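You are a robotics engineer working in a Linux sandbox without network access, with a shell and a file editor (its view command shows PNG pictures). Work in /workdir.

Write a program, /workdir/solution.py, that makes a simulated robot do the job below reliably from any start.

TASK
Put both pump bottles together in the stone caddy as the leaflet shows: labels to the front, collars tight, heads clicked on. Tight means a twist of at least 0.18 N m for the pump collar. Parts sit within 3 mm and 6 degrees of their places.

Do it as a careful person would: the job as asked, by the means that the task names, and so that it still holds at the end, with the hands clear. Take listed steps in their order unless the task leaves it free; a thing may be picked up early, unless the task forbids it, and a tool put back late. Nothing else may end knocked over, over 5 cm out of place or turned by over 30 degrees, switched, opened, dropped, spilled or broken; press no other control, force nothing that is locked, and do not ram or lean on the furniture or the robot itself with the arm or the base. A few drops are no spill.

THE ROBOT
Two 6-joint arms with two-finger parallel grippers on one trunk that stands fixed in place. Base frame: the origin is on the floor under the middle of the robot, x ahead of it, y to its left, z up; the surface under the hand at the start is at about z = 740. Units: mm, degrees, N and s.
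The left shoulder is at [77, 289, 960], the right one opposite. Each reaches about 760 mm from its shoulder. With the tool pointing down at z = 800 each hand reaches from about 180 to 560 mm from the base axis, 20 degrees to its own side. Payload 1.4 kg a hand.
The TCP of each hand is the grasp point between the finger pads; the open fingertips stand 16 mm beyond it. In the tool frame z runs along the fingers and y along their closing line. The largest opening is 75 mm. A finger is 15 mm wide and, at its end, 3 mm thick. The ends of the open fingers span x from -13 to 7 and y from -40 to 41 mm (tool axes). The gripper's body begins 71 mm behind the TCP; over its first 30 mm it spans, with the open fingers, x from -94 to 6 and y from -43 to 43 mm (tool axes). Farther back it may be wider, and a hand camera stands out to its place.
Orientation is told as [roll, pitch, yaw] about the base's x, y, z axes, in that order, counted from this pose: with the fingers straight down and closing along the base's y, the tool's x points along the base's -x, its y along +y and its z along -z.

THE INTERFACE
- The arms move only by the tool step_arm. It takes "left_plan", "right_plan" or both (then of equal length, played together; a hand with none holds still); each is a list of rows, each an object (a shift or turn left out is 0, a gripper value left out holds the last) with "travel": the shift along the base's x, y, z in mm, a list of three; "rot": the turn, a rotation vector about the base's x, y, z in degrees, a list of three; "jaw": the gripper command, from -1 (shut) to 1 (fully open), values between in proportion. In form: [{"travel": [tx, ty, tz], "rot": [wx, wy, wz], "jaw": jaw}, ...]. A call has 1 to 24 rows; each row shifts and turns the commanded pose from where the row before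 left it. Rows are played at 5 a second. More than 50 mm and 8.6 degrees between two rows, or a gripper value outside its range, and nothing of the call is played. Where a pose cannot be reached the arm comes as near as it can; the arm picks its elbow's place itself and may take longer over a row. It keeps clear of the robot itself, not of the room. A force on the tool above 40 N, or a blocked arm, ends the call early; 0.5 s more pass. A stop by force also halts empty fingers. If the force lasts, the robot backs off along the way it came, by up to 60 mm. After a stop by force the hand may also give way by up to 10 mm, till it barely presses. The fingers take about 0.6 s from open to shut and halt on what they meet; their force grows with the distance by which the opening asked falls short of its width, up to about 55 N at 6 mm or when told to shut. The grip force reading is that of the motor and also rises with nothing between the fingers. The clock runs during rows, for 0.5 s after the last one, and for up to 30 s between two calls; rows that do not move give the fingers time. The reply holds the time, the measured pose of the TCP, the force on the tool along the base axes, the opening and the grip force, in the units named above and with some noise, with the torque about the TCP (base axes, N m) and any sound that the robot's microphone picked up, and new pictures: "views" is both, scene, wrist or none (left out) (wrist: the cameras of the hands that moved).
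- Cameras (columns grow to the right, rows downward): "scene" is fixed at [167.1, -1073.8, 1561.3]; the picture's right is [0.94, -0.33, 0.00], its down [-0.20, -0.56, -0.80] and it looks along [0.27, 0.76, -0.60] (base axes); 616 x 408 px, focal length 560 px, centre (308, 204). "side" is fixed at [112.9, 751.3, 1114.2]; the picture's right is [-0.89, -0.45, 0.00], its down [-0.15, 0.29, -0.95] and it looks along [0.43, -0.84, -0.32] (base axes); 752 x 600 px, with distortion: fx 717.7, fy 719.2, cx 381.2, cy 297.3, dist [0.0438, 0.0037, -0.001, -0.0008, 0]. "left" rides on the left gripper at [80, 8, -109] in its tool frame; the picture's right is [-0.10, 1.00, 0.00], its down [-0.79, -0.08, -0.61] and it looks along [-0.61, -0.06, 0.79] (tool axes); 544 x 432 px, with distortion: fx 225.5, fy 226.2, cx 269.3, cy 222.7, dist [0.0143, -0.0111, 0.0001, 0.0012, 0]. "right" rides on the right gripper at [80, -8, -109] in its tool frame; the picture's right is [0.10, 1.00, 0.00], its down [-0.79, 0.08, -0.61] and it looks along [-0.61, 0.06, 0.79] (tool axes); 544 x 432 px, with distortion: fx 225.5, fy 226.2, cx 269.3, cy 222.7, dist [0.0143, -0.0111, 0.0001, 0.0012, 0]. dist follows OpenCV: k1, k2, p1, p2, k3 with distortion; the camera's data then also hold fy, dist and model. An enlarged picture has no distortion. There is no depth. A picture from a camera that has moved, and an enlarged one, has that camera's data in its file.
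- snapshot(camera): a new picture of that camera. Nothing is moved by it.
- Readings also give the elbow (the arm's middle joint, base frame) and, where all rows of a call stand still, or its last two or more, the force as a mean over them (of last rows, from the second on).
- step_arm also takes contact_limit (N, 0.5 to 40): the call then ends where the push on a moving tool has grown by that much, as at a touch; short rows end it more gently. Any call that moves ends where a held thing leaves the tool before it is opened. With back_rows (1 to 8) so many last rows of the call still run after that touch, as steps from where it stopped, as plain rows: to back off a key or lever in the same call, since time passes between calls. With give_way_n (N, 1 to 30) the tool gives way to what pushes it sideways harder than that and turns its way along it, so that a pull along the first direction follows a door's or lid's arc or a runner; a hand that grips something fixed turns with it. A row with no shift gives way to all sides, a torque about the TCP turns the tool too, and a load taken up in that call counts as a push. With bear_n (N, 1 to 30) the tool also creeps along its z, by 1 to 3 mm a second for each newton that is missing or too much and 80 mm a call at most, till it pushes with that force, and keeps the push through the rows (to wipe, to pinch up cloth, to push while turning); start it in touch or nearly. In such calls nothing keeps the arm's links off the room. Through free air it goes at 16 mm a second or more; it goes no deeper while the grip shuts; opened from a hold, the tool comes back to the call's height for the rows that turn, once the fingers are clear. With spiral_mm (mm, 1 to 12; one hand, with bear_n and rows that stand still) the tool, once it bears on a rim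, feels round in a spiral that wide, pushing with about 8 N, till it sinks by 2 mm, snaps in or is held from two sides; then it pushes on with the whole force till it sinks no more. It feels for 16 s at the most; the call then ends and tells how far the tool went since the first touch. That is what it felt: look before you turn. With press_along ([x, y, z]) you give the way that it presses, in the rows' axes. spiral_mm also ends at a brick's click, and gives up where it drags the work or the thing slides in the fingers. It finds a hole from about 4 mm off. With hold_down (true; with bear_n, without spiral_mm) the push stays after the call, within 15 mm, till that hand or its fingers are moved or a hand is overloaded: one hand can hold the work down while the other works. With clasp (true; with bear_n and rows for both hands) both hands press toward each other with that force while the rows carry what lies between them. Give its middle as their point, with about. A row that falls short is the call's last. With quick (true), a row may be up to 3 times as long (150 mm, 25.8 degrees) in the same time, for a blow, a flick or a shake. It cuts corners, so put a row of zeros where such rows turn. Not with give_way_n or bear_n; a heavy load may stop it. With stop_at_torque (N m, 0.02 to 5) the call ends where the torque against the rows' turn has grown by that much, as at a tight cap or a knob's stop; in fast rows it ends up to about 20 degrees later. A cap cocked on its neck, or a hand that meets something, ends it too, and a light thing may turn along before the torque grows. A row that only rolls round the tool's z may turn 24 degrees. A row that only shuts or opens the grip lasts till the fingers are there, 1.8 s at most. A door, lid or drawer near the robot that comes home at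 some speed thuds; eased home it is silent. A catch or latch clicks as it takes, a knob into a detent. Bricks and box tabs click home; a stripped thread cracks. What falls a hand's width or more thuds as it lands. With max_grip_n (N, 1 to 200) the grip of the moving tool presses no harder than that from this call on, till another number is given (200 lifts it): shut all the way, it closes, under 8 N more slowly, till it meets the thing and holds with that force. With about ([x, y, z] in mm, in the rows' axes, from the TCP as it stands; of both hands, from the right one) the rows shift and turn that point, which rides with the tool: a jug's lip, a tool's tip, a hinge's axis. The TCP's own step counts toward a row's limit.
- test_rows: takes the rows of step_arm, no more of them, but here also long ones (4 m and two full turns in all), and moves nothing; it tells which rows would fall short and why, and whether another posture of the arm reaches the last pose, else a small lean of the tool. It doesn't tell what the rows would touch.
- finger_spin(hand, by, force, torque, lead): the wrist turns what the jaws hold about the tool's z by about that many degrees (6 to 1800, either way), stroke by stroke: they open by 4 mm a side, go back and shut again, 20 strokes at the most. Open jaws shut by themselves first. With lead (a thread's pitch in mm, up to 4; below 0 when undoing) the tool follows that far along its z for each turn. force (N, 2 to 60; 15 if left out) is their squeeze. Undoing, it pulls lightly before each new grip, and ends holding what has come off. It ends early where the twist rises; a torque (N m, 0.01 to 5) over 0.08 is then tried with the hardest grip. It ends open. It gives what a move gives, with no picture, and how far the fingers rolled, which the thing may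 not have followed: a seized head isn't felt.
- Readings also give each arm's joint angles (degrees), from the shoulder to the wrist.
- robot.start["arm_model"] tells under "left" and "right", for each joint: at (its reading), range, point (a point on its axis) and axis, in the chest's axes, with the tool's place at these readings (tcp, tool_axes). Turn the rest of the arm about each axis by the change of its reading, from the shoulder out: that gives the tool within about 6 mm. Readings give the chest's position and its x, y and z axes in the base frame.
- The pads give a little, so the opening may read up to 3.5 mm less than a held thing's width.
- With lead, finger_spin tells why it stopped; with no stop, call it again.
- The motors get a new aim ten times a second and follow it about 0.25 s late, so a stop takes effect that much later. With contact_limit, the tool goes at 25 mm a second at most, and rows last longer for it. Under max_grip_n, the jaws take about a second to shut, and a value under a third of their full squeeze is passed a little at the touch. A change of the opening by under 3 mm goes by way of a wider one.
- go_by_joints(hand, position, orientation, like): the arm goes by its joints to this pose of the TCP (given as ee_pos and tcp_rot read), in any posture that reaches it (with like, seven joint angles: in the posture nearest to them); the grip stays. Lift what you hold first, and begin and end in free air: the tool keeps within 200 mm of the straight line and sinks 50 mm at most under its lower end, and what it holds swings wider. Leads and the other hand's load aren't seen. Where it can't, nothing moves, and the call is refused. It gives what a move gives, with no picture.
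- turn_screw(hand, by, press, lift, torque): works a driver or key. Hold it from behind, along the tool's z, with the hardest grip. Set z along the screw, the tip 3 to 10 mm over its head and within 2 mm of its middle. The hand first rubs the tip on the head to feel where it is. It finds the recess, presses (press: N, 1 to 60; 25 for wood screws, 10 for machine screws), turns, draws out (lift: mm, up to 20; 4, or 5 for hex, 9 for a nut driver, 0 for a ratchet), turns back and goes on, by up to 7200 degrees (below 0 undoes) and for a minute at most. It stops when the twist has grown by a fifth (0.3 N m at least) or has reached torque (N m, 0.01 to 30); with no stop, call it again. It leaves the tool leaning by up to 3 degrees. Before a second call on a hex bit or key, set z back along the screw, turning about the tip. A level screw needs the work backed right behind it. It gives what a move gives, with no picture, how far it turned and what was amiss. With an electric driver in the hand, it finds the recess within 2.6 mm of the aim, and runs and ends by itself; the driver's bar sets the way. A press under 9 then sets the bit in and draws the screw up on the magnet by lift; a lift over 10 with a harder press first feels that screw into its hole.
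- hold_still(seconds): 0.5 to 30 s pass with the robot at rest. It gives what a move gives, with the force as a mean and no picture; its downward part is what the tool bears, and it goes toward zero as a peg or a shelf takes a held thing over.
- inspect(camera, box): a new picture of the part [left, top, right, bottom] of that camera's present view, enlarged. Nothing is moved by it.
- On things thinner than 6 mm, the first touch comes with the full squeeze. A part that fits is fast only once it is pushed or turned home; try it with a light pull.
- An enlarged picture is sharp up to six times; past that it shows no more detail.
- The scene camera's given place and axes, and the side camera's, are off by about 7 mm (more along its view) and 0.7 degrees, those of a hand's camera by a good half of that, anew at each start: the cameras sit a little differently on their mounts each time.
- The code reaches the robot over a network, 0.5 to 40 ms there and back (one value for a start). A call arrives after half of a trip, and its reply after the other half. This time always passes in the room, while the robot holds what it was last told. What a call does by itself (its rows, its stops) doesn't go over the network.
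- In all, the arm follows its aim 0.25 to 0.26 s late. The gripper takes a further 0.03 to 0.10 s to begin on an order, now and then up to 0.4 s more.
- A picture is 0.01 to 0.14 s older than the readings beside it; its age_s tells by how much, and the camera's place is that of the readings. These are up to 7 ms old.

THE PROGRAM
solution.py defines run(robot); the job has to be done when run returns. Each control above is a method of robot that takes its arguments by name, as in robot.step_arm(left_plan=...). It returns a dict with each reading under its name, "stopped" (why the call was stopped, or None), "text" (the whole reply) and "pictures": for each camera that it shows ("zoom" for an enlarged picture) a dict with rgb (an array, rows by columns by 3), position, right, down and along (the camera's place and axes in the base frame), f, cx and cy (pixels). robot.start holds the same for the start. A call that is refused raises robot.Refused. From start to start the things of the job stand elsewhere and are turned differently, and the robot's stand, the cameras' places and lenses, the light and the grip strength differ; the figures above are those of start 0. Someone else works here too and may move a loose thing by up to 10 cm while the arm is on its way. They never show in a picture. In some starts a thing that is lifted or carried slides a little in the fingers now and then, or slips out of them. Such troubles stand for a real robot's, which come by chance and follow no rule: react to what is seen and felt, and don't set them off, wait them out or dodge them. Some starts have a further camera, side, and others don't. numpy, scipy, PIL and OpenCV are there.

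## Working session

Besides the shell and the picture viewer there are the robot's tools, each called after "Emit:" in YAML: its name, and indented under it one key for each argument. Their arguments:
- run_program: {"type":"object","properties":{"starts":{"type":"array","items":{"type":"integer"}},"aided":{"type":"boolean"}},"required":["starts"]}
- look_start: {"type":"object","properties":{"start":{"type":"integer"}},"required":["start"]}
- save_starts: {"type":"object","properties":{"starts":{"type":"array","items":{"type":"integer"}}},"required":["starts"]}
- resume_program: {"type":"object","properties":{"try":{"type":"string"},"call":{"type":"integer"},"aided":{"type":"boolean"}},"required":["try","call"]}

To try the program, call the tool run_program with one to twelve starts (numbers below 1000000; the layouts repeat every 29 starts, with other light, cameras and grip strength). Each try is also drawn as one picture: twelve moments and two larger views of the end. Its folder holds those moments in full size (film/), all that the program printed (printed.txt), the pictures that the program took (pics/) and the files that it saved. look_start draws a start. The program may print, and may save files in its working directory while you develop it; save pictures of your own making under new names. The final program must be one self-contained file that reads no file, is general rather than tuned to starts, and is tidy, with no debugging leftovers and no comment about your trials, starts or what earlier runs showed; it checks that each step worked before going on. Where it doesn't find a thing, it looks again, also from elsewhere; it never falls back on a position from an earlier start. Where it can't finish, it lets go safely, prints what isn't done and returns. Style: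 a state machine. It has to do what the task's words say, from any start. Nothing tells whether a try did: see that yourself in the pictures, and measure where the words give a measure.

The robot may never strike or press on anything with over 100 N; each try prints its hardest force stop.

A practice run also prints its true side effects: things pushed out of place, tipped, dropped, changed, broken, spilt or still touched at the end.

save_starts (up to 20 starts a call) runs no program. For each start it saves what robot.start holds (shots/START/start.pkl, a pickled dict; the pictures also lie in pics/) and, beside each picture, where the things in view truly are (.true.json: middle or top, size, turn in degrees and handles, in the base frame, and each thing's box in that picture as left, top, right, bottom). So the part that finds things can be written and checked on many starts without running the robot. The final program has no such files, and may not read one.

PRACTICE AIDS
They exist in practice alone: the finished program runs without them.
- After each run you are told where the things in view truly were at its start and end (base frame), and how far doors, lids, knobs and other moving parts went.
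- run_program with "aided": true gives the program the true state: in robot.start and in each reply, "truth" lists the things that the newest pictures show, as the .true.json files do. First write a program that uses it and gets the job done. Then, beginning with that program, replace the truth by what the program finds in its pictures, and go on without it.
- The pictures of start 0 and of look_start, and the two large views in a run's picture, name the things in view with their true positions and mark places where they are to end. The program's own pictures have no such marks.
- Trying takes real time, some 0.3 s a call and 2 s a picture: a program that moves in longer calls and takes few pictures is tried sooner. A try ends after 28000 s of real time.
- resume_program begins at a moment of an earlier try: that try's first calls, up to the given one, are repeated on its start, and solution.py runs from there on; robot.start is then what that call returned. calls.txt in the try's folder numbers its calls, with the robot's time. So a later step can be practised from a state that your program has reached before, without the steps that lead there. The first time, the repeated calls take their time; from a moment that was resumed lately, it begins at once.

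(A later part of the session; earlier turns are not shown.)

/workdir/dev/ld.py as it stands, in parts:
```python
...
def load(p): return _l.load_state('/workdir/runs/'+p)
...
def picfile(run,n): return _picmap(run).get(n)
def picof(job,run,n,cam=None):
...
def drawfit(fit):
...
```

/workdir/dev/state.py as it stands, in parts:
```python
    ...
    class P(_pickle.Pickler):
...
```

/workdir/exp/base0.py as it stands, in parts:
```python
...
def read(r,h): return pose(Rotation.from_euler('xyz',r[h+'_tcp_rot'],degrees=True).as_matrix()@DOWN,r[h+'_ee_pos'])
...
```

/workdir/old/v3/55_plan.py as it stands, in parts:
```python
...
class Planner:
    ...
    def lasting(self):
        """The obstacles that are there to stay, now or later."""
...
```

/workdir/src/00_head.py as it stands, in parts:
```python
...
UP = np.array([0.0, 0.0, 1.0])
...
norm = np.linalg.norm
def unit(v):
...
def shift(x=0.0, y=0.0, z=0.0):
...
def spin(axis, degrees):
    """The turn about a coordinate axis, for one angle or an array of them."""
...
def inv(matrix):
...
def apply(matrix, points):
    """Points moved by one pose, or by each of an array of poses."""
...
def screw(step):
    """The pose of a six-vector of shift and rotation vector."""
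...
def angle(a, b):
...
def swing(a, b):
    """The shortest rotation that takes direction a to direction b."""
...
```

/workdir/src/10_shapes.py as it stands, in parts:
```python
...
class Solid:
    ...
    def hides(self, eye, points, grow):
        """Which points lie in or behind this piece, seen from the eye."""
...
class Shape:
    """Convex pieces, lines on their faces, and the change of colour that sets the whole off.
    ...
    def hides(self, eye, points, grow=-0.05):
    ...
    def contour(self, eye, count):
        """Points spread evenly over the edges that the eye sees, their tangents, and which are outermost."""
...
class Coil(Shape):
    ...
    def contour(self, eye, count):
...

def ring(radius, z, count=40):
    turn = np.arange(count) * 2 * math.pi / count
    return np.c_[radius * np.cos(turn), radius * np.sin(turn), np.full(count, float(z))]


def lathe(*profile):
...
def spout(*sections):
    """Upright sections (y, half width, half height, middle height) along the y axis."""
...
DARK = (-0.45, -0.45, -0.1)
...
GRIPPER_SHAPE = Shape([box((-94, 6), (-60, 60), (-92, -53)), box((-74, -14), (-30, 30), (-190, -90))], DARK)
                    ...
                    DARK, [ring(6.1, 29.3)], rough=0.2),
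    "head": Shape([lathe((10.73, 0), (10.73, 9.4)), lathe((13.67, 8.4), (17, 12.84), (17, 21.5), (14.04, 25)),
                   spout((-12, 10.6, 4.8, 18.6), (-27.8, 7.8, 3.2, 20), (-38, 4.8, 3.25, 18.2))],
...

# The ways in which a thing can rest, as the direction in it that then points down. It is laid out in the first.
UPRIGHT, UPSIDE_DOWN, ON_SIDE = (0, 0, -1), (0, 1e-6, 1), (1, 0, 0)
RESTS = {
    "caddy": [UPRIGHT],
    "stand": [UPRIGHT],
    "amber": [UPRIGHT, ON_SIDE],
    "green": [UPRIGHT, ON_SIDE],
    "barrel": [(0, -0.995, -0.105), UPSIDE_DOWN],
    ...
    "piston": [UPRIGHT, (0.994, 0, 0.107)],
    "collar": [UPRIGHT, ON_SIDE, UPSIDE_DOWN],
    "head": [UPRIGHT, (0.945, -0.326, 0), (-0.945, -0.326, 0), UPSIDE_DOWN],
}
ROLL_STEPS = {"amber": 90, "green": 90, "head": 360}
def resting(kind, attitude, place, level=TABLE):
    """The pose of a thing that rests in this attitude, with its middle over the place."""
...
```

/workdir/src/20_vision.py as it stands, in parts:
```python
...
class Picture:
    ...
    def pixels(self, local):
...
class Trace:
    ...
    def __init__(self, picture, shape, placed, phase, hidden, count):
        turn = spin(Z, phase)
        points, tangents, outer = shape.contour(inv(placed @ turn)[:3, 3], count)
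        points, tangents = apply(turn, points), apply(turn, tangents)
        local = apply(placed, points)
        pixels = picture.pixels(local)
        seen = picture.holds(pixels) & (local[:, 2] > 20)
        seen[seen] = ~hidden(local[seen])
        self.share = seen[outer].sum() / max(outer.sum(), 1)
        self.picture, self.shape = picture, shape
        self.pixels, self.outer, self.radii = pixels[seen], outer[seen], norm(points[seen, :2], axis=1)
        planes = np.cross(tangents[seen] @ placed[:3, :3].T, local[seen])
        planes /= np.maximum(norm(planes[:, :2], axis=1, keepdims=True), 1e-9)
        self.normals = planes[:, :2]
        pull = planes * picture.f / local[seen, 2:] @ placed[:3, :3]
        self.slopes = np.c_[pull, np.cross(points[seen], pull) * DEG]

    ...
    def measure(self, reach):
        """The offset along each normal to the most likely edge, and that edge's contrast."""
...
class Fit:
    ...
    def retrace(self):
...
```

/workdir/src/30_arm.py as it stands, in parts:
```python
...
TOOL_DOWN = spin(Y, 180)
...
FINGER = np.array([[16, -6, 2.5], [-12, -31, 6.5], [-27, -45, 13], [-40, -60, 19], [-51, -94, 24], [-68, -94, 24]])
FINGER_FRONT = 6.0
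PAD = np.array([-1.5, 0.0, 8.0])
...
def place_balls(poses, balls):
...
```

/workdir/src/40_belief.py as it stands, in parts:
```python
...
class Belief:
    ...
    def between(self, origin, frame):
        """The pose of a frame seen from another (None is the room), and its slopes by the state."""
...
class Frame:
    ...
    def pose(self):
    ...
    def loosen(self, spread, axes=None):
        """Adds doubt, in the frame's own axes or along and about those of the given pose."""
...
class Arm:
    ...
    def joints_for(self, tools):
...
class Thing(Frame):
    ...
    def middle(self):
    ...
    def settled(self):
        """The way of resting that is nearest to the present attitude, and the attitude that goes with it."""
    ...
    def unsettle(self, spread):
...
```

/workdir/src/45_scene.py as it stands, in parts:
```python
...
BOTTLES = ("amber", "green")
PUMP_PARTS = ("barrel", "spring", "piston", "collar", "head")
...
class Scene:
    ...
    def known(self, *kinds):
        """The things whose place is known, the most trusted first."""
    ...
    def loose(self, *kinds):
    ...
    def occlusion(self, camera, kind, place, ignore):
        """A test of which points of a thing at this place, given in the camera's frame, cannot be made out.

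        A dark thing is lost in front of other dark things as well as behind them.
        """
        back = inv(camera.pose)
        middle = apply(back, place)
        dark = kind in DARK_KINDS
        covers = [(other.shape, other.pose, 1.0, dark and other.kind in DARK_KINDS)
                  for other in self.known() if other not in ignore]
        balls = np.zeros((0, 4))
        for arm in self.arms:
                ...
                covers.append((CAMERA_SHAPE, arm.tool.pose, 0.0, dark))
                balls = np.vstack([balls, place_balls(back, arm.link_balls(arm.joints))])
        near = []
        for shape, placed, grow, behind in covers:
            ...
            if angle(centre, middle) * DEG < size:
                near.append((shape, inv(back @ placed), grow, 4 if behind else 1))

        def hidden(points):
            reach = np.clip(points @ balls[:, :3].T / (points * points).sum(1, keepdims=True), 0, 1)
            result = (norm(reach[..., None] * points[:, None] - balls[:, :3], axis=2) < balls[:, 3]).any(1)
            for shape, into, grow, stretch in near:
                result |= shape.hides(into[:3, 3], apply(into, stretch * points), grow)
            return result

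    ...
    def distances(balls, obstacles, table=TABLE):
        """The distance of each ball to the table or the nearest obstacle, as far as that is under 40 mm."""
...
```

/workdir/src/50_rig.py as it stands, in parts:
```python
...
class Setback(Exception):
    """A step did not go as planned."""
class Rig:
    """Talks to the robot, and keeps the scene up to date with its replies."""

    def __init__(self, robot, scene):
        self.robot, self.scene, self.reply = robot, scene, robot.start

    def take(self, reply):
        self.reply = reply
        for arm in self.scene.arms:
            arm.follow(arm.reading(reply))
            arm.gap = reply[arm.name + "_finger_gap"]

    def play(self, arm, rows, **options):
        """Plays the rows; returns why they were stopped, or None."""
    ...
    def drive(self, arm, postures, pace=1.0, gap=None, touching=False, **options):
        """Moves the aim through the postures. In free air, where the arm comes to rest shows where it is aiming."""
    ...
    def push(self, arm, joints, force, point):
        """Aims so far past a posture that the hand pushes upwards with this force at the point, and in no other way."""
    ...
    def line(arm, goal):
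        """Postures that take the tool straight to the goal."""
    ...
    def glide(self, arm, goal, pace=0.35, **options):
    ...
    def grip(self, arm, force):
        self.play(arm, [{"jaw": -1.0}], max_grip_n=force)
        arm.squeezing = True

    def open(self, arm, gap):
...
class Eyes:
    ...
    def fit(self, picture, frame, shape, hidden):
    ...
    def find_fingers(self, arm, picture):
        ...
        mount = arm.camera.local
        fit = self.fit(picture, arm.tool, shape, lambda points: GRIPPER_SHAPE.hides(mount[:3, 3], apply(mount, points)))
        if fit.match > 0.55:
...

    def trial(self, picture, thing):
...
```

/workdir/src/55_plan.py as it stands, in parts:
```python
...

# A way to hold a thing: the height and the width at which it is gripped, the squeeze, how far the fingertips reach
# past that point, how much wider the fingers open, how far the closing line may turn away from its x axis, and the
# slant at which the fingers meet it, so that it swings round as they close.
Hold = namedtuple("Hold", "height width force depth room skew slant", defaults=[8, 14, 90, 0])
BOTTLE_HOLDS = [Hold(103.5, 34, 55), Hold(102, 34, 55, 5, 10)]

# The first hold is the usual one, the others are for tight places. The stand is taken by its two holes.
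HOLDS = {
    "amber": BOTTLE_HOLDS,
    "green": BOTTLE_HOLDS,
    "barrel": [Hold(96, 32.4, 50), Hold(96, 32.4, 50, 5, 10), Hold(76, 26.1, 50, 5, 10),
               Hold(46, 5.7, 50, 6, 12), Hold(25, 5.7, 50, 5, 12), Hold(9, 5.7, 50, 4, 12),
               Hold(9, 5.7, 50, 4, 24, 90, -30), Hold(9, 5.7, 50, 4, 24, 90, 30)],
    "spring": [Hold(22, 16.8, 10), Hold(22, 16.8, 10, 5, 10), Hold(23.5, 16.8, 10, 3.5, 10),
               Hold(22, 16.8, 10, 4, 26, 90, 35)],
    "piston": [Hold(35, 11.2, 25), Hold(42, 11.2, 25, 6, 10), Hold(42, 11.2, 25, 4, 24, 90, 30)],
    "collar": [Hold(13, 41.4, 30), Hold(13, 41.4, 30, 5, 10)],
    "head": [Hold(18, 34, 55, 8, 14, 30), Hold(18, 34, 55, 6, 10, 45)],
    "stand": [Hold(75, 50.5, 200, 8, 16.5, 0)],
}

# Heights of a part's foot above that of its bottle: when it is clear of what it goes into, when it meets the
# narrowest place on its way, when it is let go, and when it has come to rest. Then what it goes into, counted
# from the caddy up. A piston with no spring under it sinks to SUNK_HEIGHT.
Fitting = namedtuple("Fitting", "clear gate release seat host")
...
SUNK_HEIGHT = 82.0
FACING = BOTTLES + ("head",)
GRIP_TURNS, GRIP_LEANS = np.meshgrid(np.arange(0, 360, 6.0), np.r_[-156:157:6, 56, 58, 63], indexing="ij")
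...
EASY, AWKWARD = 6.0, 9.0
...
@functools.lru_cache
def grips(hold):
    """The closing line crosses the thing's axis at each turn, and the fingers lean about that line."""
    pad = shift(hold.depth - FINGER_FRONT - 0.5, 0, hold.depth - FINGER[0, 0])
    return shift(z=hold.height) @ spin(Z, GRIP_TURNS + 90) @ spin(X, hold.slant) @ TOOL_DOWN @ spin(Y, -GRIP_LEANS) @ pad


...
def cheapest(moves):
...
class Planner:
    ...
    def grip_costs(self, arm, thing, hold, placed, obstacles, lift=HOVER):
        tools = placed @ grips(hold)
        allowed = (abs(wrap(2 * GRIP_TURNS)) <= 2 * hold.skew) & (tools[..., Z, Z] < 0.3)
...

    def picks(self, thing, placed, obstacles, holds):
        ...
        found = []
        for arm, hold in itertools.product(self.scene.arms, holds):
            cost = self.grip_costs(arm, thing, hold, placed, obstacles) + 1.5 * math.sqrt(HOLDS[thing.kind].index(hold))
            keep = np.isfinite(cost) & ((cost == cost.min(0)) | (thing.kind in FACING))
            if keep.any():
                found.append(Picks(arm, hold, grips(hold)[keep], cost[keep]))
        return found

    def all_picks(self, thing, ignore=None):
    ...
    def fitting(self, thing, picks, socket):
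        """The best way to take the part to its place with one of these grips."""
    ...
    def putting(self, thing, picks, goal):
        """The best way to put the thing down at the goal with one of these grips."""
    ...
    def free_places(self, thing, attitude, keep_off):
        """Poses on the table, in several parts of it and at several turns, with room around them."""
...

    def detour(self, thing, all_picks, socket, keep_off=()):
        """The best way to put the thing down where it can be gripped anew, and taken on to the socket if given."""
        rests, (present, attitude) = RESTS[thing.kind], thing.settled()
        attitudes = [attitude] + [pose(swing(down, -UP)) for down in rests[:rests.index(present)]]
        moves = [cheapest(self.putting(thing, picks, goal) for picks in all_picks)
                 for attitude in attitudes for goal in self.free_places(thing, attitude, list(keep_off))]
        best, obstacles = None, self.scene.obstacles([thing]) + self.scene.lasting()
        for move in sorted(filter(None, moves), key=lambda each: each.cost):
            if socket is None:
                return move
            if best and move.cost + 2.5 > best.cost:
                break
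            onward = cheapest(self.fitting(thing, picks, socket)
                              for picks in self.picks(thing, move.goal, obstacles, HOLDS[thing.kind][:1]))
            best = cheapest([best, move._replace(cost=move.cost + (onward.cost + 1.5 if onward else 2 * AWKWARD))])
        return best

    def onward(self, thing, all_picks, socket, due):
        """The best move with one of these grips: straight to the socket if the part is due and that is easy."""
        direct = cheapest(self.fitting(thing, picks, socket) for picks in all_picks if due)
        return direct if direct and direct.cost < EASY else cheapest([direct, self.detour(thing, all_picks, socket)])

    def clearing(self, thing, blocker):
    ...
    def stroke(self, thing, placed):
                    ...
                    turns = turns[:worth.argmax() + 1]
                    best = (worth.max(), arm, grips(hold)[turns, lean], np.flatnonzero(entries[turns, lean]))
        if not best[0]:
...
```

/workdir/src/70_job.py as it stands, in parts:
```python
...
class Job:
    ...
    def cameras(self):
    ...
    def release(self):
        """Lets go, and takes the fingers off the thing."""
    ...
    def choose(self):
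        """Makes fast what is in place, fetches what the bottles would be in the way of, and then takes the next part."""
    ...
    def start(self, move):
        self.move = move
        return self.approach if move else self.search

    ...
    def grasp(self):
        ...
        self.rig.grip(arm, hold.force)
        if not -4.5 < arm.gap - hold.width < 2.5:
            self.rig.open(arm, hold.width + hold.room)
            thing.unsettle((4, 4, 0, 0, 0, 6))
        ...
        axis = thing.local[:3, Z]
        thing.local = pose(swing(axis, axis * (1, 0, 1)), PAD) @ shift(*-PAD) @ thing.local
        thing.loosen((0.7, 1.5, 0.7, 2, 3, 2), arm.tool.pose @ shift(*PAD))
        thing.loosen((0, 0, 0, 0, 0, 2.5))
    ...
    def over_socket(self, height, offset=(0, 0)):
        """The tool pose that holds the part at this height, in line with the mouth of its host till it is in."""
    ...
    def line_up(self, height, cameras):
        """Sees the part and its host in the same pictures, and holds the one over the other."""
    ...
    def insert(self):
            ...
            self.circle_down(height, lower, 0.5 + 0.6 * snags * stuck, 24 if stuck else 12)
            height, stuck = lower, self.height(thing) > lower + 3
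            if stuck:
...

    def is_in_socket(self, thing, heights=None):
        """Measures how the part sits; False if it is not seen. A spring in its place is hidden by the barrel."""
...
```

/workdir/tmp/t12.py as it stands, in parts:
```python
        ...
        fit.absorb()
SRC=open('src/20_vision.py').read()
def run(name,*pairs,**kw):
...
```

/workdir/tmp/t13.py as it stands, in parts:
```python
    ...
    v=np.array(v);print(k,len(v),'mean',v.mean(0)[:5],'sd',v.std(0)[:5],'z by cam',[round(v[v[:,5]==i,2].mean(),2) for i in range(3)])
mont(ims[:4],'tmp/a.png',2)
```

```bash
cd /workdir; export OMP_NUM_THREADS=1 OPENBLAS_NUM_THREADS=1; cat > tmp/e.py <<'E'
from dev.sub import *
sub('src/10_shapes.py','''# The ways in which a thing can rest, as the direction in it that then points down. It is laid out in the first.''',
'''# The ways in which a thing can rest, as the direction in it that then points down. It is laid out in the first.''',
'''    "collar": [UPRIGHT, ON_SIDE, UPSIDE_DOWN],
    "head": [UPRIGHT, (0.945, -0.326, 0), (-0.945, -0.326, 0), UPSIDE_DOWN],
''','''    "collar": [UPRIGHT, ON_SIDE, (0.926, 0, 0.377), UPSIDE_DOWN],
    "head": [UPRIGHT, (0, -0.477, -0.878), (0.833, -0.338, -0.438), (-0.833, -0.338, -0.438),
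             (0.945, -0.326, 0), (-0.945, -0.326, 0), UPSIDE_DOWN],
''')
between('src/55_plan.py','    def detour(','    def onward(','''    def detour(self, thing, all_picks, socket, keep_off=()):
        """The best way to put the thing down where it can be gripped anew, and taken on to the socket if given.

        Where it cannot be taken on at once, it is best put down nearer to upright.
        """
        present, attitude = thing.settled()
        attitudes = [attitude] + [pose(swing(down, -UP)) for down in RESTS[thing.kind] if down[Z] < present[Z]]
        moves = [cheapest(self.putting(thing, picks, goal) for picks in all_picks)
                 for attitude in attitudes for goal in self.free_places(thing, attitude, list(keep_off))]
        best, obstacles = None, self.scene.obstacles([thing]) + self.scene.lasting()
        for move in sorted(filter(None, moves), key=lambda each: each.cost):
            if socket is None:
                return move
            if best and move.cost + 2.5 > best.cost:
                break
            onward = cheapest(self.fitting(thing, picks, socket)
                              for picks in self.picks(thing, move.goal, obstacles, HOLDS[thing.kind][:1]))
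            rest = onward.cost + 1.5 if onward else AWKWARD * (4 - 2 * move.goal[Z, Z])
            best = cheapest([best, move._replace(cost=move.cost + rest)])
        return best

''')
E
python -m tmp.e; dev/B; ls runs/030_start38/st | grep choose | sort -n | tr '\n' ' '
cat > tmp/t7.py <<'E'
from dev.ld import *
import time,sys,glob
rng=np.random.default_rng(int(sys.argv[2]))
sts=sorted(glob.glob(f'runs/{sys.argv[1]}/st/*choose.pkl'),key=lambda f:int(f.split('/')[-1].split('_')[0]))
for kind in sys.argv[3:]:
    lv=0 if kind in BOTTLES else PUMP_PARTS.index(kind)+1
    st=next(f for f in sts for j in [load(f[5:])] if sum(map(len,j.stacks.values()))==2*lv+1 and all(s[-1] in j.fast for s in j.stacks.values() if len(s)>4))
    for down in RESTS[kind][1:]:
      for rep in range(2):
        job=load(st[5:]);t=job.scene.loose(*(BOTTLES if lv==0 else [kind]))[0]
        while True:
            t.local=resting(t.kind,spin(Z,rng.uniform(0,360))@pose(swing(down,-UP)),rng.normal(job.scene.best('caddy').middle[:2],130))
            if job.scene.distances(place_balls(t.pose,t.balls),job.scene.obstacles([t]),0).min()>0 and 280<t.middle[0]<720: break
        o=[];t0=time.time();p=t.middle[:2].round()
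        for i in range(6):
            job.patience=30
            s=job.choose();m=job.move
            if s.__name__!='approach': o.append('NONE');break
            o.append(f'{m.thing.kind[:3]} {m.arm.name[0]}{HOLDS[m.thing.kind].index(m.hold)} c{m.cost:.0f} >{angle(m.goal[:3,2],UP):.0f}'+'F'*m.final)
            if m.final: break
            m.thing.local=m.goal
        print(kind,f'{angle(down,-UP):.0f}',p,f'{time.time()-t0:.0f}s',*o,sep=' | ',flush=True)
E
(timeout 550 python -m tmp.t7 030_start38 0 head > tmp/o1.txt 2>&1 &) ; timeout 550 python -m tmp.t7 030_start38 0 collar piston spring amber barrel; sleep 5; cat tmp/o1.txt
```

```text
2598 lines
66_choose.pkl 85_choose.pkl 117_choose.pkl 146_choose.pkl 178_choose.pkl 205_choose.pkl 232_choose.pkl 263_choose.pkl 291_choose.pkl 321_choose.pkl 350_choose.pkl 398_choose.pkl 414_choose.pkl 443_choose.pkl 498_choose.pkl 533_choose.pkl 600_choose.pkl 624_choose.pkl 645_choose.pkl 667_choose.pkl 689_choose.pkl 710_choose.pkl 731_choose.pkl 752_choose.pkl 774_choose.pkl 795_choose.pkl 816_choose.pkl 838_choose.pkl 859_choose.pkl 880_choose.pkl 901_choose.pkl 922_choose.pkl 944_choose.pkl 966_choose.pkl 987_choose.pkl 1009_choose.pkl 1030_choose.pkl 1051_choose.pkl 1072_choose.pkl 1093_choose.pkl 1114_choose.pkl 1137_choose.pkl 1159_choose.pkl 1179_choose.pkl 1202_choose.pkl 1226_choose.pkl 1247_choose.pkl 1270_choose.pkl 1292_choose.pkl 1314_choose.pkl 1335_choose.pkl 1357_choose.pkl collar | 90 | [ 640. -231.] | 0s | col r0 c3 >0F
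collar | 90 | [ 436. -134.] | 2s | col r0 c3 >90 | col l0 c1 >0F
collar | 112 | [ 488. -301.] | 0s | col r0 c3 >0F
collar | 112 | [ 652. -156.] | 3s | col r0 c6 >112 | col r0 c2 >0F
collar | 180 | [430. -94.] | 9s | col l0 c4 >112 | col l0 c2 >0F
collar | 180 | [353.  57.] | 46s | col r0 c55 >180 | col r0 c55 >180 | col r0 c55 >180 | col r0 c55 >180 | col r0 c55 >180 | col r0 c55 >180
piston | 96 | [ 619. -105.] | 1s | NONE
piston | 96 | [707. 115.] | 2s | pis l1 c13 >96 | pis l0 c3 >0F
spring | 90 | [688. -93.] | 1s | NONE
spring | 90 | [ 363. -225.] | 1s | spr r0 c2 >0F
amber | 90 | [364.  87.] | 6s | gre r0 c2 >0 | gre r0 c0 >0F
amber | 90 | [688. -57.] | 3s | gre l0 c5 >0 | gre r0 c0 >0F
barrel | 180 | [ 467. -282.] | 13s | bar r4 c8 >84 | bar r0 c1 >0F
barrel | 180 | [598. -64.] | 12s | bar r4 c8 >84 | bar r0 c1 >0F
head | 29 | [447. -92.] | 2s | hea r1 c5 >29 | hea r0 c0 >0F
head | 29 | [ 639. -231.] | 1s | hea r0 c3 >29 | hea r0 c0 >0F
head | 64 | [ 435. -134.] | 0s | NONE
head | 64 | [ 488. -301.] | 0s | NONE
head | 64 | [ 652. -156.] | 1s | NONE
head | 64 | [430. -94.] | 2s | hea l1 c6 >29 | hea r0 c1 >0F
head | 90 | [353.  58.] | 2s | hea r1 c7 >29 | hea r0 c0 >0F
head | 90 | [ 618. -105.] | 1s | NONE
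head | 90 | [706. 116.] | 1s | hea l1 c8 >29 | hea r0 c1 >0F
head | 90 | [687. -93.] | 1s | NONE
head | 180 | [ 362. -225.] | 26s | hea r1 c59 >180 | hea r1 c59 >180 | hea r1 c59 >180 | hea r1 c59 >180 | hea r1 c59 >180 | hea r1 c59 >180
head | 180 | [364.  87.] | 27s | hea r1 c59 >180 | hea r1 c59 >180 | hea r1 c59 >180 | hea r1 c59 >180 | hea r1 c59 >180 | hea r1 c59 >180
```

```bash
cd /workdir; export OMP_NUM_THREADS=1 OPENBLAS_NUM_THREADS=1; cat > tmp/e.py <<'E'
from dev.sub import *
between('src/55_plan.py','# A way to hold a thing','# Heights of a part','''# A way to hold a thing: the height and the width at which it is gripped, the squeeze, how far the fingertips reach
# past that point, how much wider the fingers open, and how far the closing line may turn away from its x axis.
# A rough hold closes level, however the thing lies, at y in its frame; it only serves to get it out of a corner.
Hold = namedtuple("Hold", "height width force depth room skew rough y", defaults=[8, 14, 90, False, 0])
BOTTLE_HOLDS = [Hold(103.5, 34, 55), Hold(102, 34, 55, 5, 10), Hold(102, 34, 55, 8, 34, rough=True)]

# The first hold is the usual one, the others are for tight places. The stand is taken by its two holes.
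HOLDS = {
    "amber": BOTTLE_HOLDS,
    "green": BOTTLE_HOLDS,
    "barrel": [Hold(96, 32.4, 50), Hold(96, 32.4, 50, 5, 10), Hold(76, 26.1, 50, 5, 10), Hold(46, 5.7, 50, 6, 12),
               Hold(25, 5.7, 50, 5, 12), Hold(9, 5.7, 50, 4, 12), Hold(12, 5.7, 50, 3, 24, rough=True),
               Hold(82, 26.1, 50, 8, 36, rough=True)],
    "spring": [Hold(22, 16.8, 10), Hold(22, 16.8, 10, 5, 10), Hold(23.5, 16.8, 10, 3.5, 10),
               Hold(13, 16.8, 4, 6, 22, rough=True)],
    "piston": [Hold(35, 11.2, 25), Hold(42, 11.2, 25, 6, 10), Hold(5, 19.3, 25, 6, 10),
               Hold(24, 11.2, 15, 5, 48, rough=True)],
    "collar": [Hold(13, 41.4, 30), Hold(13, 41.4, 30, 5, 10), Hold(13, 41.4, 20, 8, 18, rough=True)],
    "head": [Hold(18, 34, 55, 8, 14, 30), Hold(18, 34, 55, 6, 10, 45), Hold(14, 34, 55, 7, 10, 45),
             Hold(14, 34, 20, 8, 16, rough=True), Hold(15, 34, 20, 8, 36, rough=True, y=-9)],
    "stand": [Hold(75, 50.5, 200, 8, 16.5, 0)],
}

''')
sub('src/55_plan.py','''    return shift(z=hold.height) @ spin(Z, GRIP_TURNS + 90) @ spin(X, hold.slant) @ TOOL_DOWN @ spin(Y, -GRIP_LEANS) @ pad
''','''    return spin(Z, GRIP_TURNS + 90) @ TOOL_DOWN @ spin(Y, -GRIP_LEANS) @ pad


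def grips(hold, placed):
    return shift(0, hold.y, hold.height) @ (inv(pose(placed)) if hold.rough else np.eye(4)) @ approaches(hold.depth)
''','''def grips(hold):
    """The closing line crosses the thing's axis at each turn, and the fingers lean about that line."""
    pad = shift(hold.depth - FINGER_FRONT - 0.5, 0, hold.depth - FINGER[0, 0])''','''def approaches(depth):
    """The closing line crosses the z axis at each turn, and the fingers lean about that line."""
    pad = shift(depth - FINGER_FRONT - 0.5, 0, depth - FINGER[0, 0])''',
'tools = placed @ grips(hold)','tools = placed @ grips(hold, placed)',
'''            cost = self.grip_costs(arm, thing, hold, placed, obstacles) + 1.5 * math.sqrt(HOLDS[thing.kind].index(hold))
''','''            cost = self.grip_costs(arm, thing, hold, placed, obstacles)
            cost += 1.5 * math.sqrt(HOLDS[thing.kind].index(hold)) + EASY * hold.rough
''','grips(hold)[keep]','grips(hold, placed)[keep]','grips(hold)[turns, lean]','grips(hold, placed)[turns, lean]',
'''        direct = cheapest(self.fitting(thing, picks, socket) for picks in all_picks if due)''','''        direct = cheapest(self.fitting(thing, picks, socket) for picks in all_picks if due and not picks.hold.rough)''',
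'''        Where it cannot be taken on at once, it is best put down nearer to upright.''','''        Where it cannot be taken on at once, it is best put where the next grip can come nearest to its top.''',
'''            onward = cheapest(self.fitting(thing, picks, socket)
                              for picks in self.picks(thing, move.goal, obstacles, HOLDS[thing.kind][:1]))
            rest = onward.cost + 1.5 if onward else AWKWARD * (4 - 2 * move.goal[Z, Z])
            best = cheapest([best, move._replace(cost=move.cost + rest)])
''','''            following = self.picks(thing, move.goal, obstacles, HOLDS[thing.kind][:3 if move.goal[Z, Z] < -0.9 else 1])
            onward = cheapest(self.fitting(thing, picks, socket) for picks in following)
            later = min(((picks.costs + angle(picks.grips[:, :3, Z], -UP) / 5).min() for picks in following), default=50)
            best = cheapest([best, move._replace(cost=move.cost + (onward.cost + 1.5 if onward else later + 2 * AWKWARD))])
''')
sub('src/70_job.py','''        if not -4.5 < arm.gap - hold.width < 2.5:
''','''        if not (arm.gap > 3 if hold.rough else -4.5 < arm.gap - hold.width < 2.5):
''','''        thing.local = pose(swing(axis, axis * (1, 0, 1)), PAD) @ shift(*-PAD) @ thing.local
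''','''        thing.local = pose(swing(axis, axis * (1, hold.rough, 1)), PAD) @ shift(*-PAD) @ thing.local
''')
E
python -m tmp.e; dev/B; sed -i 's/range(6)/range(4)/' tmp/t7.py
(timeout 550 python -m tmp.t7 030_start38 0 head > tmp/o1.txt 2>&1 &) ; timeout 550 python -m tmp.t7 030_start38 0 collar piston spring; sleep 45; cat tmp/o1.txt
```

```text
2605 lines
collar | 90 | [ 640. -231.] | 0s | col r0 c3 >0F
collar | 90 | [ 436. -134.] | 2s | col r0 c3 >90 | col l0 c1 >0F
collar | 112 | [ 488. -301.] | 0s | col r0 c3 >0F
collar | 112 | [ 652. -156.] | 3s | col r0 c6 >112 | col r0 c2 >0F
collar | 180 | [430. -94.] | 27s | col l0 c4 >112 | col l0 c2 >0F
collar | 180 | [353.  57.] | 30s | col r2 c16 >112 | col l0 c2 >0F
piston | 96 | [ 619. -105.] | 6s | pis r3 c18 >96 | pis l0 c3 >0F
piston | 96 | [707. 115.] | 2s | pis l2 c7 >96 | pis l0 c3 >0F
spring | 90 | [688. -93.] | 4s | spr r3 c17 >90 | spr r0 c2 >0F
spring | 90 | [ 363. -225.] | 1s | spr r0 c2 >0F
head | 29 | [447. -92.] | 4s | hea r1 c5 >29 | hea r0 c0 >0F
head | 29 | [ 639. -231.] | 2s | hea r0 c3 >29 | hea r0 c0 >0F
head | 64 | [ 435. -134.] | 9s | hea r4 c44 >64 | hea l1 c5 >29 | hea r0 c0 >0F
head | 64 | [ 488. -301.] | 4s | hea r4 c11 >0 | hea r0 c0 >0F
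head | 64 | [ 652. -156.] | 2s | sta r0 c19 >0 | hea r3 c12 >29 | hea r0 c0 >0F
head | 64 | [430. -94.] | 5s | hea l1 c6 >29 | hea r0 c1 >0F
head | 90 | [353.  58.] | 10s | hea r1 c7 >29 | hea r0 c0 >0F
head | 90 | [ 618. -105.] | 2s | NONE
head | 90 | [706. 116.] | 3s | hea l1 c8 >29 | hea r0 c1 >0F
head | 90 | [687. -93.] | 1s | NONE
head | 180 | [ 362. -225.] | 71s | hea r2 c52 >180 | hea l2 c52 >180 | hea l2 c52 >180 | hea l2 c52 >180
```

```bash
cd /workdir; export OMP_NUM_THREADS=1 OPENBLAS_NUM_THREADS=1; pkill -f tmp.t7; cat > tmp/s.py <<'E'
from dev.ld import *
job=load('030_start38/st/624_choose.pkl');P=job.planner;P.unrest=0
t=job.scene.loose('head')[0]
for place,turn in (((460,-380),0),((460,-380),90),((380,-300),90),((480,300),90),((480,300),270),((480,300),0),((560,300),90),((560,300),130)):
    t.local=resting('head',spin(Z,turn)@pose(swing(UPSIDE_DOWN,-UP)),np.array(place,float))
    ps=P.all_picks(t)
    print(place,turn,[(p.arm.name[0],HOLDS['head'].index(p.hold),int(angle(p.grips[:,:3,2],-UP).min()),round(float(p.costs[angle(p.grips[:,:3,2],-UP).argmin()]))) for p in ps])
    o=[]
    for down in [(0.945,-.326,0),(-0.945,-.326,0),(0,1,0),(0,.94,.34),(.7,.7,0),(0,-.9,.42),(0.5,-.87,0)]:
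        m=cheapest(P.putting(t,p,g) for g in P.free_places(t,pose(swing(down,-UP)),[]) for p in ps)
        o.append(m and round(float(m.cost)))
    print('   ',o)
E
python -m tmp.s
```

```text
(460, -380) 0 [('r', 0, 131, 5), ('r', 1, 131, 6), ('r', 2, 131, 5), ('r', 3, 131, 9), ('r', 4, 131, 10)]
    [None, None, 8, 3, 18, 3, 4]
(460, -380) 90 [('r', 0, 131, 5), ('r', 1, 131, 6), ('r', 2, 131, 6), ('r', 3, 131, 9), ('r', 4, 131, 10)]
    [None, None, 11, 3, 14, 9, None]
(380, -300) 90 [('l', 3, 131, 16), ('l', 4, 131, 13), ('r', 0, 131, 5), ('r', 1, 131, 6), ('r', 2, 131, 6), ('r', 3, 131, 10), ('r', 4, 131, 11)]
    [None, None, 11, 4, 15, 3, 7]
(480, 300) 90 [('l', 0, 131, 5), ('l', 1, 131, 6), ('l', 2, 131, 6), ('l', 3, 131, 9), ('l', 4, 131, 10)]
    [None, None, 11, 3, 15, 9, 19]
(480, 300) 270 [('l', 0, 131, 3), ('l', 1, 131, 4), ('l', 2, 131, 4), ('l', 3, 132, 10), ('l', 4, 131, 12)]
    [None, None, None, 12, 19, 3, 4]
(480, 300) 0 [('l', 0, 131, 6), ('l', 1, 131, 7), ('l', 2, 131, 6), ('l', 3, 131, 11), ('l', 4, 131, 12)]
    [None, None, 8, 3, 15, 3, 4]
(560, 300) 90 [('l', 0, 131, 5), ('l', 1, 131, 6), ('l', 2, 131, 6), ('l', 3, 131, 9), ('l', 4, 131, 10)]
    [None, None, 11, 3, 16, 10, None]
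(560, 300) 130 [('l', 0, 131, 5), ('l', 1, 131, 6), ('l', 2, 131, 6), ('l', 3, 131, 9), ('l', 4, 131, 10)]
    [None, None, 12, 3, 13, 5, None]
```

```bash
cd /workdir; export OMP_NUM_THREADS=1 OPENBLAS_NUM_THREADS=1; cat > tmp/e.py <<'E'
from dev.sub import *
sub('src/55_plan.py','''        attitudes = [attitude] + [pose(swing(down, -UP)) for down in RESTS[thing.kind] if down[Z] < present[Z]]
''','''        attitudes = [attitude] + [pose(swing(unit(down), -UP)) for down in RESTS[thing.kind] + TOPPLING.get(thing.kind, [])
                                  if down[Z] < present[Z]]
''','''FACING = BOTTLES''','''TOPPLING = {"head": [(0.55, -0.835, 0), (-0.55, -0.835, 0)]}  # set down on its spout, a head falls on its side
FACING = BOTTLES''')
E
python -m tmp.e; dev/B
cat > tmp/hd.py <<'E'
from dev.ld import *
import time,glob,re,sys,os
def cases(runs):
  for d in sum((sorted(glob.glob(f'runs/{r}_start*/')) for r in runs),[]):
    run=d.split('/')[1]
    L=open(d+'log.txt').read()
    calls=sorted({int(n) for n in re.findall(r'\[(\d+) .* fit \d+ \w+ head',L)})
    for f in sorted(glob.glob(d+'st/*'),key=lambda f:int(f.split('/')[-1].split('_')[0])):
        n=int(f.split('/')[-1].split('_')[0])
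        if not any(n-2<=c<=n for c in calls) or n<150 or n>720: continue
        for c in range(n-2,n+1):
            if not picfile(run,c): continue
            try: job=load(f[5:]);p=picof(job,run,c)
            except Exception as e: continue
            hs=job.scene.known('head')
            if hs: yield run,c,job,p,min(hs,key=lambda t:norm(t.middle[:2]-job.arm.tool.pose[:2,3]))
E
cat > tmp/s.py <<'E'
from tmp.hd import *
R=[]
for run,c,job,p,h in cases(['030']):
    if p.camera.name in('scene','side'): continue
    h.unsettle((.7,.7,.7,1,1,1.5));fit=job.eyes.trial(p,h)
    if fit.share<.7 or fit.match<.93: continue
    fit.retrace();t=fit.trace;pl=fit.placed@screw(fit.step)
    pts,tg,outer=h.shape.contour(inv(pl)[:3,3],fit.count);px=p.pixels(apply(pl,pts));idx=norm(t.pixels[:,None]-px,axis=2).argmin(1);pts=pts[idx];tg=tg[idx]
    off,s=t.measure(1.0*fit.scale);k=t.outer&(s>.3)
    R.append(np.c_[pts,tg,off/fit.scale][k])
R=np.vstack(R);r=norm(R[:,:2],axis=1);side=abs(R[:,5])>.3
for nm,m in (('side',side&(r<17.2)),('rim',~side&(r<17.2))):
    print(nm,[(z,round(float(np.median(R[k,6])),2),int(k.sum())) for z in range(0,26,2) for k in [m&(abs(R[:,2]-z-.9)<1)] if k.sum()>15])
for nm,m in (('spout top',(r>17.2)&(R[:,2]>20)),('spout low',(r>17.2)&(R[:,2]<20))):
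    print(nm,[(y,round(float(np.median(R[k,6])),2),int(k.sum())) for y in range(-38,-12,3) for k in [m&(abs(R[:,1]-y)<1.5)] if k.sum()>15])
E
python -m tmp.s
```

```text
2607 lines
side [(0, 0.28, 113), (2, 0.4, 95), (4, 0.5, 53), (8, 0.38, 143), (10, 0.5, 175), (12, 0.07, 137), (14, 0.02, 139), (16, 0.01, 144), (18, 0.04, 151), (20, 0.03, 173), (22, -0.02, 207), (24, -0.02, 137)]
rim [(0, -0.07, 1025), (8, -0.18, 164), (12, -0.06, 294), (20, 0.02, 261), (24, -0.0, 3439)]
spout top [(-38, 0.12, 95), (-35, 0.03, 35), (-32, 0.06, 41), (-29, 0.05, 65), (-26, 0.02, 43), (-23, 0.02, 28), (-20, 0.05, 26), (-17, 0.06, 20)]
spout low [(-38, 0.04, 1158), (-35, -0.03, 122), (-32, 0.01, 76), (-29, 0.08, 73), (-26, 0.12, 22)]
```

```bash
cd /workdir; export OMP_NUM_THREADS=1 OPENBLAS_NUM_THREADS=1; cat > tmp/e.py <<'E'
from dev.sub import *
between('src/10_shapes.py','    "head": Shape([','}\n\n# The ways','''    "head": Head(),
''')
sub('src/10_shapes.py','''def ring(radius''','''class Head(Shape):
    """The pump head. Seen at a grazing angle its glossy top mirrors the room, and has no outline to go by."""

    def __init__(self):
        tip = (-38, 4.8, 3.25, 18.2)
        super().__init__([lathe((10.6, 0), (11.05, 0.6), (11.45, 9.4)),
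                          lathe((13.6, 8.5), (15.9, 10.6), (17, 12.84), (17, 21.5), (14.04, 25)),
                          spout((-12, 10.6, 4.8, 18.6), (-27.8, 7.8, 3.2, 20), tip)],
                         DARK, [ring(14.04, 25), spout(tip)], rough=0.25)

    def contour(self, eye, count):
        points, tangents, outer = super().contour(eye, count)
        near_rim = (points[:, :2] @ eye[:2] > 0) & (norm(points[:, :2], axis=1) < 15)
        plain = ~outer | near_rim | (unit(np.cross(tangents, points - eye))[:, 2] < 0.95)
        return points[plain], tangents[plain], outer[plain]


def ring(radius''')
E
python -m tmp.e; dev/B
cat > tmp/s.py <<'E'
from tmp.hd import *
ims=[];M=[]
for run,c,job,p,h in cases(['030']):
    if p.camera.name in('scene','side'): continue
    h.unsettle((.7,.7,.7,2,2,2.5));fit=job.eyes.trial(p,h)
    if fit.share<.2 or fit.match<.4: continue
    M.append(fit.match)
    if h is job.arm.held: 
        im=cv2.resize(drawfit(fit),(400,320));cv2.putText(im,f'{run[9:]} {c} m{fit.match:.2f} s{fit.share:.2f} {fit.step.round(1)}',(2,12),0,.4,(0,255,255));ims.append((fit.match-(run[9:]=='38' and c>540),im))
print(np.percentile(M,[0,10,50]))
ims=[i for m,i in sorted(ims,key=lambda x:x[0])[:8]]
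cv2.imwrite('tmp/a.png',np.vstack([np.hstack(ims[i:i+4]) for i in range(0,len(ims),4)]))
E
python -m tmp.s
```

```text
2622 lines
[0.78 0.97 0.99]
```

View /workdir/tmp/a.png

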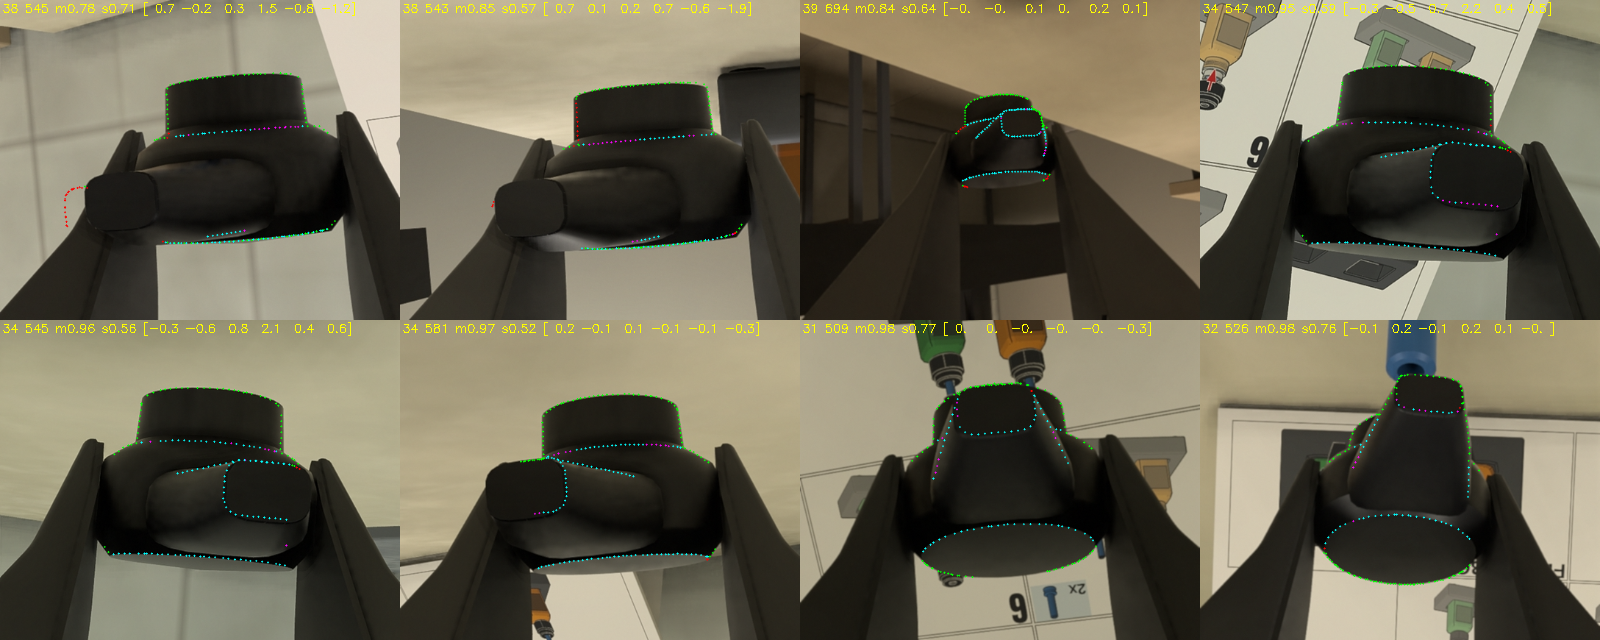

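```bash
cd /workdir; export OMP_NUM_THREADS=1 OPENBLAS_NUM_THREADS=1; cat > tmp/e.py <<'E'
from dev.sub import *
between('src/70_job.py','''            height, stuck = lower, self.height(thing) > lower + 3''','    def is_in_socket','''            height, stuck = lower, self.height(thing) > lower + 3 or (thing.kind == "head" and not self.click())
            if stuck:
                height, snags = fitting.gate + 3 if thing.kind == "head" else self.height(thing) + 2.5, snags + 1
                if snags > 4:
                    raise Setback(f"the {thing.kind} does not go in")
                thing.loosen((0.5, 0.2, 0.5, 1.5, 2.5, 1.5), self.arm.tool.pose @ shift(*PAD))
                self.line_up(height, self.cameras[::-1])
        self.release()
        return self.confirm

    def click(self):
        """Pushes the held head straight down its stem, harder and harder; True once it is heard to snap on."""
        arm, head = self.arm, self.arm.held
        self.rig.glide(arm, self.over_socket(self.height(head)), 0.3, touching=True)
        for force in range(4, 30, 3):
            if head in self.clicked or self.rig.snapped:
                break
            self.rig.push(arm, arm.joints_for(self.over_socket(self.height(head))), -force, head.pose[:3, 3])
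        self.rig.drive(arm, [arm.joints_for(self.over_socket(self.height(head)))], 0.2, touching=True)
        if self.rig.snapped:
            self.clicked.add(head)
        return head in self.clicked

    def press(self):
        """Turns a head that is on its stem to the front, and clicks it on if it is not yet."""
        self.click()
        self.release()
        return self.confirm

''')
sub('src/50_rig.py','''    """Talks to the robot, and keeps the scene up to date with its replies."""
''','''    """Talks to the robot, and keeps the scene up to date with its replies.

    Snapped tells whether a snap has been heard since the fingers last closed.
    """
''','''        self.robot, self.scene, self.reply = robot, scene, robot.start
''','''        self.robot, self.scene, self.reply, self.snapped = robot, scene, robot.start, False
''','''        self.reply = reply
''','''        self.reply = reply
        self.snapped |= "snap" in str(reply.get("heard"))
''','''        self.play(arm, [{"jaw": -1.0}], max_grip_n=force)
        arm.squeezing = True''','''        arm.squeezing, self.snapped = True, False
        self.play(arm, [{"jaw": -1.0}], max_grip_n=force)''',
'lambda points: GRIPPER_SHAPE','lambda points, _: GRIPPER_SHAPE')
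sub('src/20_vision.py','~hidden(local[seen])','~hidden(local[seen], outer[seen, None])')
sub('src/45_scene.py','4 if behind else 1))','3 * behind))','def hidden(points):','def hidden(points, outer=True):','''            for shape, into, grow, stretch in near:
                result |= shape.hides(into[:3, 3], apply(into, stretch * points), grow)''','''            for shape, into, grow, beyond in near:
                result |= shape.hides(into[:3, 3], apply(into, (1 + beyond * outer) * points), grow)''','A dark thing is lost in front','The outline of a dark thing is lost in front')
E
python -m tmp.e; dev/B; grep -ho "heard[^|]*" runs/030_start*/log.txt | cut -c1-80 | sed -E 's/[0-9.]+/N/g' | sort | uniq -c | sort -rn | head; grep -h "snap" runs/030_start29/log.txt | cut -c1-260; W=200 dev/R 030_start32 72 116 | grep -vE " at \[|blob" | grep -E "MOVE|==|SETB|caddy|rows" | head -60
```

```text
2629 lines
     23 heard: snap
[544 t703 c118]     left 3 rows [-3.7  2.1 -7.5]  -> [518.9   9.4 913.8] F [ 1.8 -0.9  8.1] T [0.06, -0.07, 0.0] gap 32.4 54.7  left joints allow a turn about the tool's z of: [130.0, -100.0] | heard: snap
[577 t737 c121]     left 4 rows [-4.3  3.4 -9. ]  -> [485.6 -86.8 910.1] F [-2.6  4.3  9.6] T [0.01, -0.11, 0.0] gap 32.6 55.2  left joints allow a turn about the tool's z of: [150.0, -90.0] | heard: snap
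[72 t52 c30] == carry
[73 t58 c30] right 24 rows [-104.4 425.7 156.9] -> [589.6 103.9 957.7] F [1.6 2.5 1.2] T [0.01, 0.07, -0.04] gap 31.1 52.9 
[74 t61 c30] right 10 rows [-159.1 130.2 -154.7] -> [430.1 234.8 801.6] F [-4.8 -7.1 0.9] T [0.09, 0.06, 0.04] gap 31.1 52.9 
[75 t61 c31] == set_down
[76 t63 c31] right 4 rows [ 15.6 4.5 -28.8] -> [446.9 239. 773.4] F [-5.3 -6.9 2.7] T [-0.07, 0.04, -0.06] gap 31.1 52.8 
[77 t63 c31] right 1 rows [-0.4 -0.1 -1. ] -> [447.5 239.6 773.4] F [-2.3 -3.7 3.7] T [-0.07, 0.05, -0.05] gap 31.1 52.9 
[79 t65 c31] right 3 rows [ 2.8 -0. -7.7] -> [450.7 242.3 772.4] F [-3.6 -4. 4.4] T [-0.16, 0.03, -0.09] gap 31.1 53.4 
[80 t66 c31] right 1 rows [0 0 0] -> [451.9 243.1 775.2] F [-2.8 -2.2 0.8] T [0.03, -0.04, -0.01] gap 40.9 0.0 
[81 t68 c31] right 4 rows [-18.1 0.5 45.1] -> [431.4 238.4 805.1] F [ 2.8 3.8 -0.8] T [0.04, -0.02, 0.02] gap 40.9 0.1 
[82 t68 c31] == choose
[82 t68 c32] MOVE amber amber left hold 0 cost 0.08 final True lean 30.0 from [546. 71. 794.] to [ 449. -116.] pick [-29. 51. 64. 44. -19. -35.]
[82 t68 c32] == approach
[83 t74 c32] right 19 rows [-196.7 -569.2 197.1] -> [ 235.9 -330.7 1004. ] F [3.1 0.3 2. ] T [0.0, -0.06, 0.01] gap 40.9 0.2 
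[84 t76 c32] left 11 rows [ 297.5 -256.2 -126.5] -> [532.4 75.8 877.5] F [ 2.4 -2. 0.8] T [0.01, 0.07, -0.06] gap 48.1 0.1 
[86 t78 c33] left 2 rows [ 7.6 5. -5.3] -> [539.7 80.3 871.8] F [-4.6 2.6 0.1] T [0.01, -0.04, 0.03] gap 48.1 0.1 
[87 t79 c33] left 3 rows [ -0.1 0.1 -25.2] -> [540.1 79.5 846.6] F [ 0.4 -0.4 0.8] T [0.03, 0.02, 0.0] gap 48.1 0.0 
[89 t79 c33] left 1 rows [-1.1 0.2 -3.5] -> [538.6 79.7 842.6] F [-0.8 0.7 0.6] T [-0.02, 0.0, 0.01] gap 48.1 0.1 
[89 t79 c33] == grasp
[90 t81 c33] left 1 rows [0 0 0] {'max_grip_n': 55} -> [539. 80. 842.9] F [-0.4 0.5 0.6] T [0.0, -0.05, 0.03] gap 31.0 52.4 
[91 t82 c33] left 4 rows [ 0.7 -0.4 40.1] -> [539.1 79.9 879.3] F [-2.6 1.8 -1.6] T [-0.03, -0.06, -0.01] gap 31.0 53.0 
[92 t82 c33] == carry
[93 t85 c33] left 11 rows [ -92.6 -179.7 11.3] -> [ 446.5 -101.1 892.9] F [-7.2 7.9 -1.7] T [-0.04, 0.02, -0.06] gap 30.7 52.7 
[94 t85 c33] == insert
[94 t85 c33] SETBACK insert the left arm does not reach
[94 t85 c33] == recover
[96 t87 c33] left 1 rows [0 0 0] -> [ 446.3 -100.3 892.5] F [ 2.3 -1.7 0. ] T [0.02, -0.02, -0.01] gap 30.7 51.9 
[97 t88 c33] left 3 rows [-0.1 0.5 19.7] -> [446.6 -99.5 911.9] F [-3.9 4.2 -1.7] T [-0.04, 0.01, 0.01] gap 30.7 53.1 
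[98 t88 c33] fit 57 left caddy m0.88 s0.66 x3 step [ 1.4 1.8 3.3 -0.1 -0.8 -0.1] scale 2.2
[99 t88 c33] fit 58 scene caddy m1.00 s0.69 x0 step [ 0.2 -0.6 0.5 0.1 0.1 -0. ] scale 2.3
[100 t88 c33] fit 59 side caddy m1.00 s1.00 x0 step [ 4.3 -2.2 2.4 -0. 0. 0.1] scale 2.1
[111 t88 c35] == carry
[111 t88 c35] MOVE amber amber left hold 0 cost 2.81 final True lean 26.62 from [ 453. -122. 865.] to [ 449. -117.] pick [-47. 58. 35. 62. -3. -4.]
[111 t88 c36] == carry
[112 t92 c36] left 2 rows [ -0.1 3.8 -19.7] -> [445.2 -96.9 893.9] F [-1.3 1.1 0.5] T [0.01, 0.0, 0.08] gap 30.7 51.9 
[113 t92 c36] == insert
[114 t93 c36] left 1 rows [-1.4 1.2 -3.8] -> [444. -95.9 888.6] F [-0.9 -0.1 -1.6] T [0.03, 0.01, 0.03] gap 30.7 52.4 
[115 t93 c36] fit 66 left caddy m0.31 s0.61 x2 step [-0.2 -0.8 -1.4 -0.1 0.4 0.1] scale 2.3
[115 t93 c36] SETBACK insert the caddy is not seen where it should be
[115 t93 c36] == recover
```

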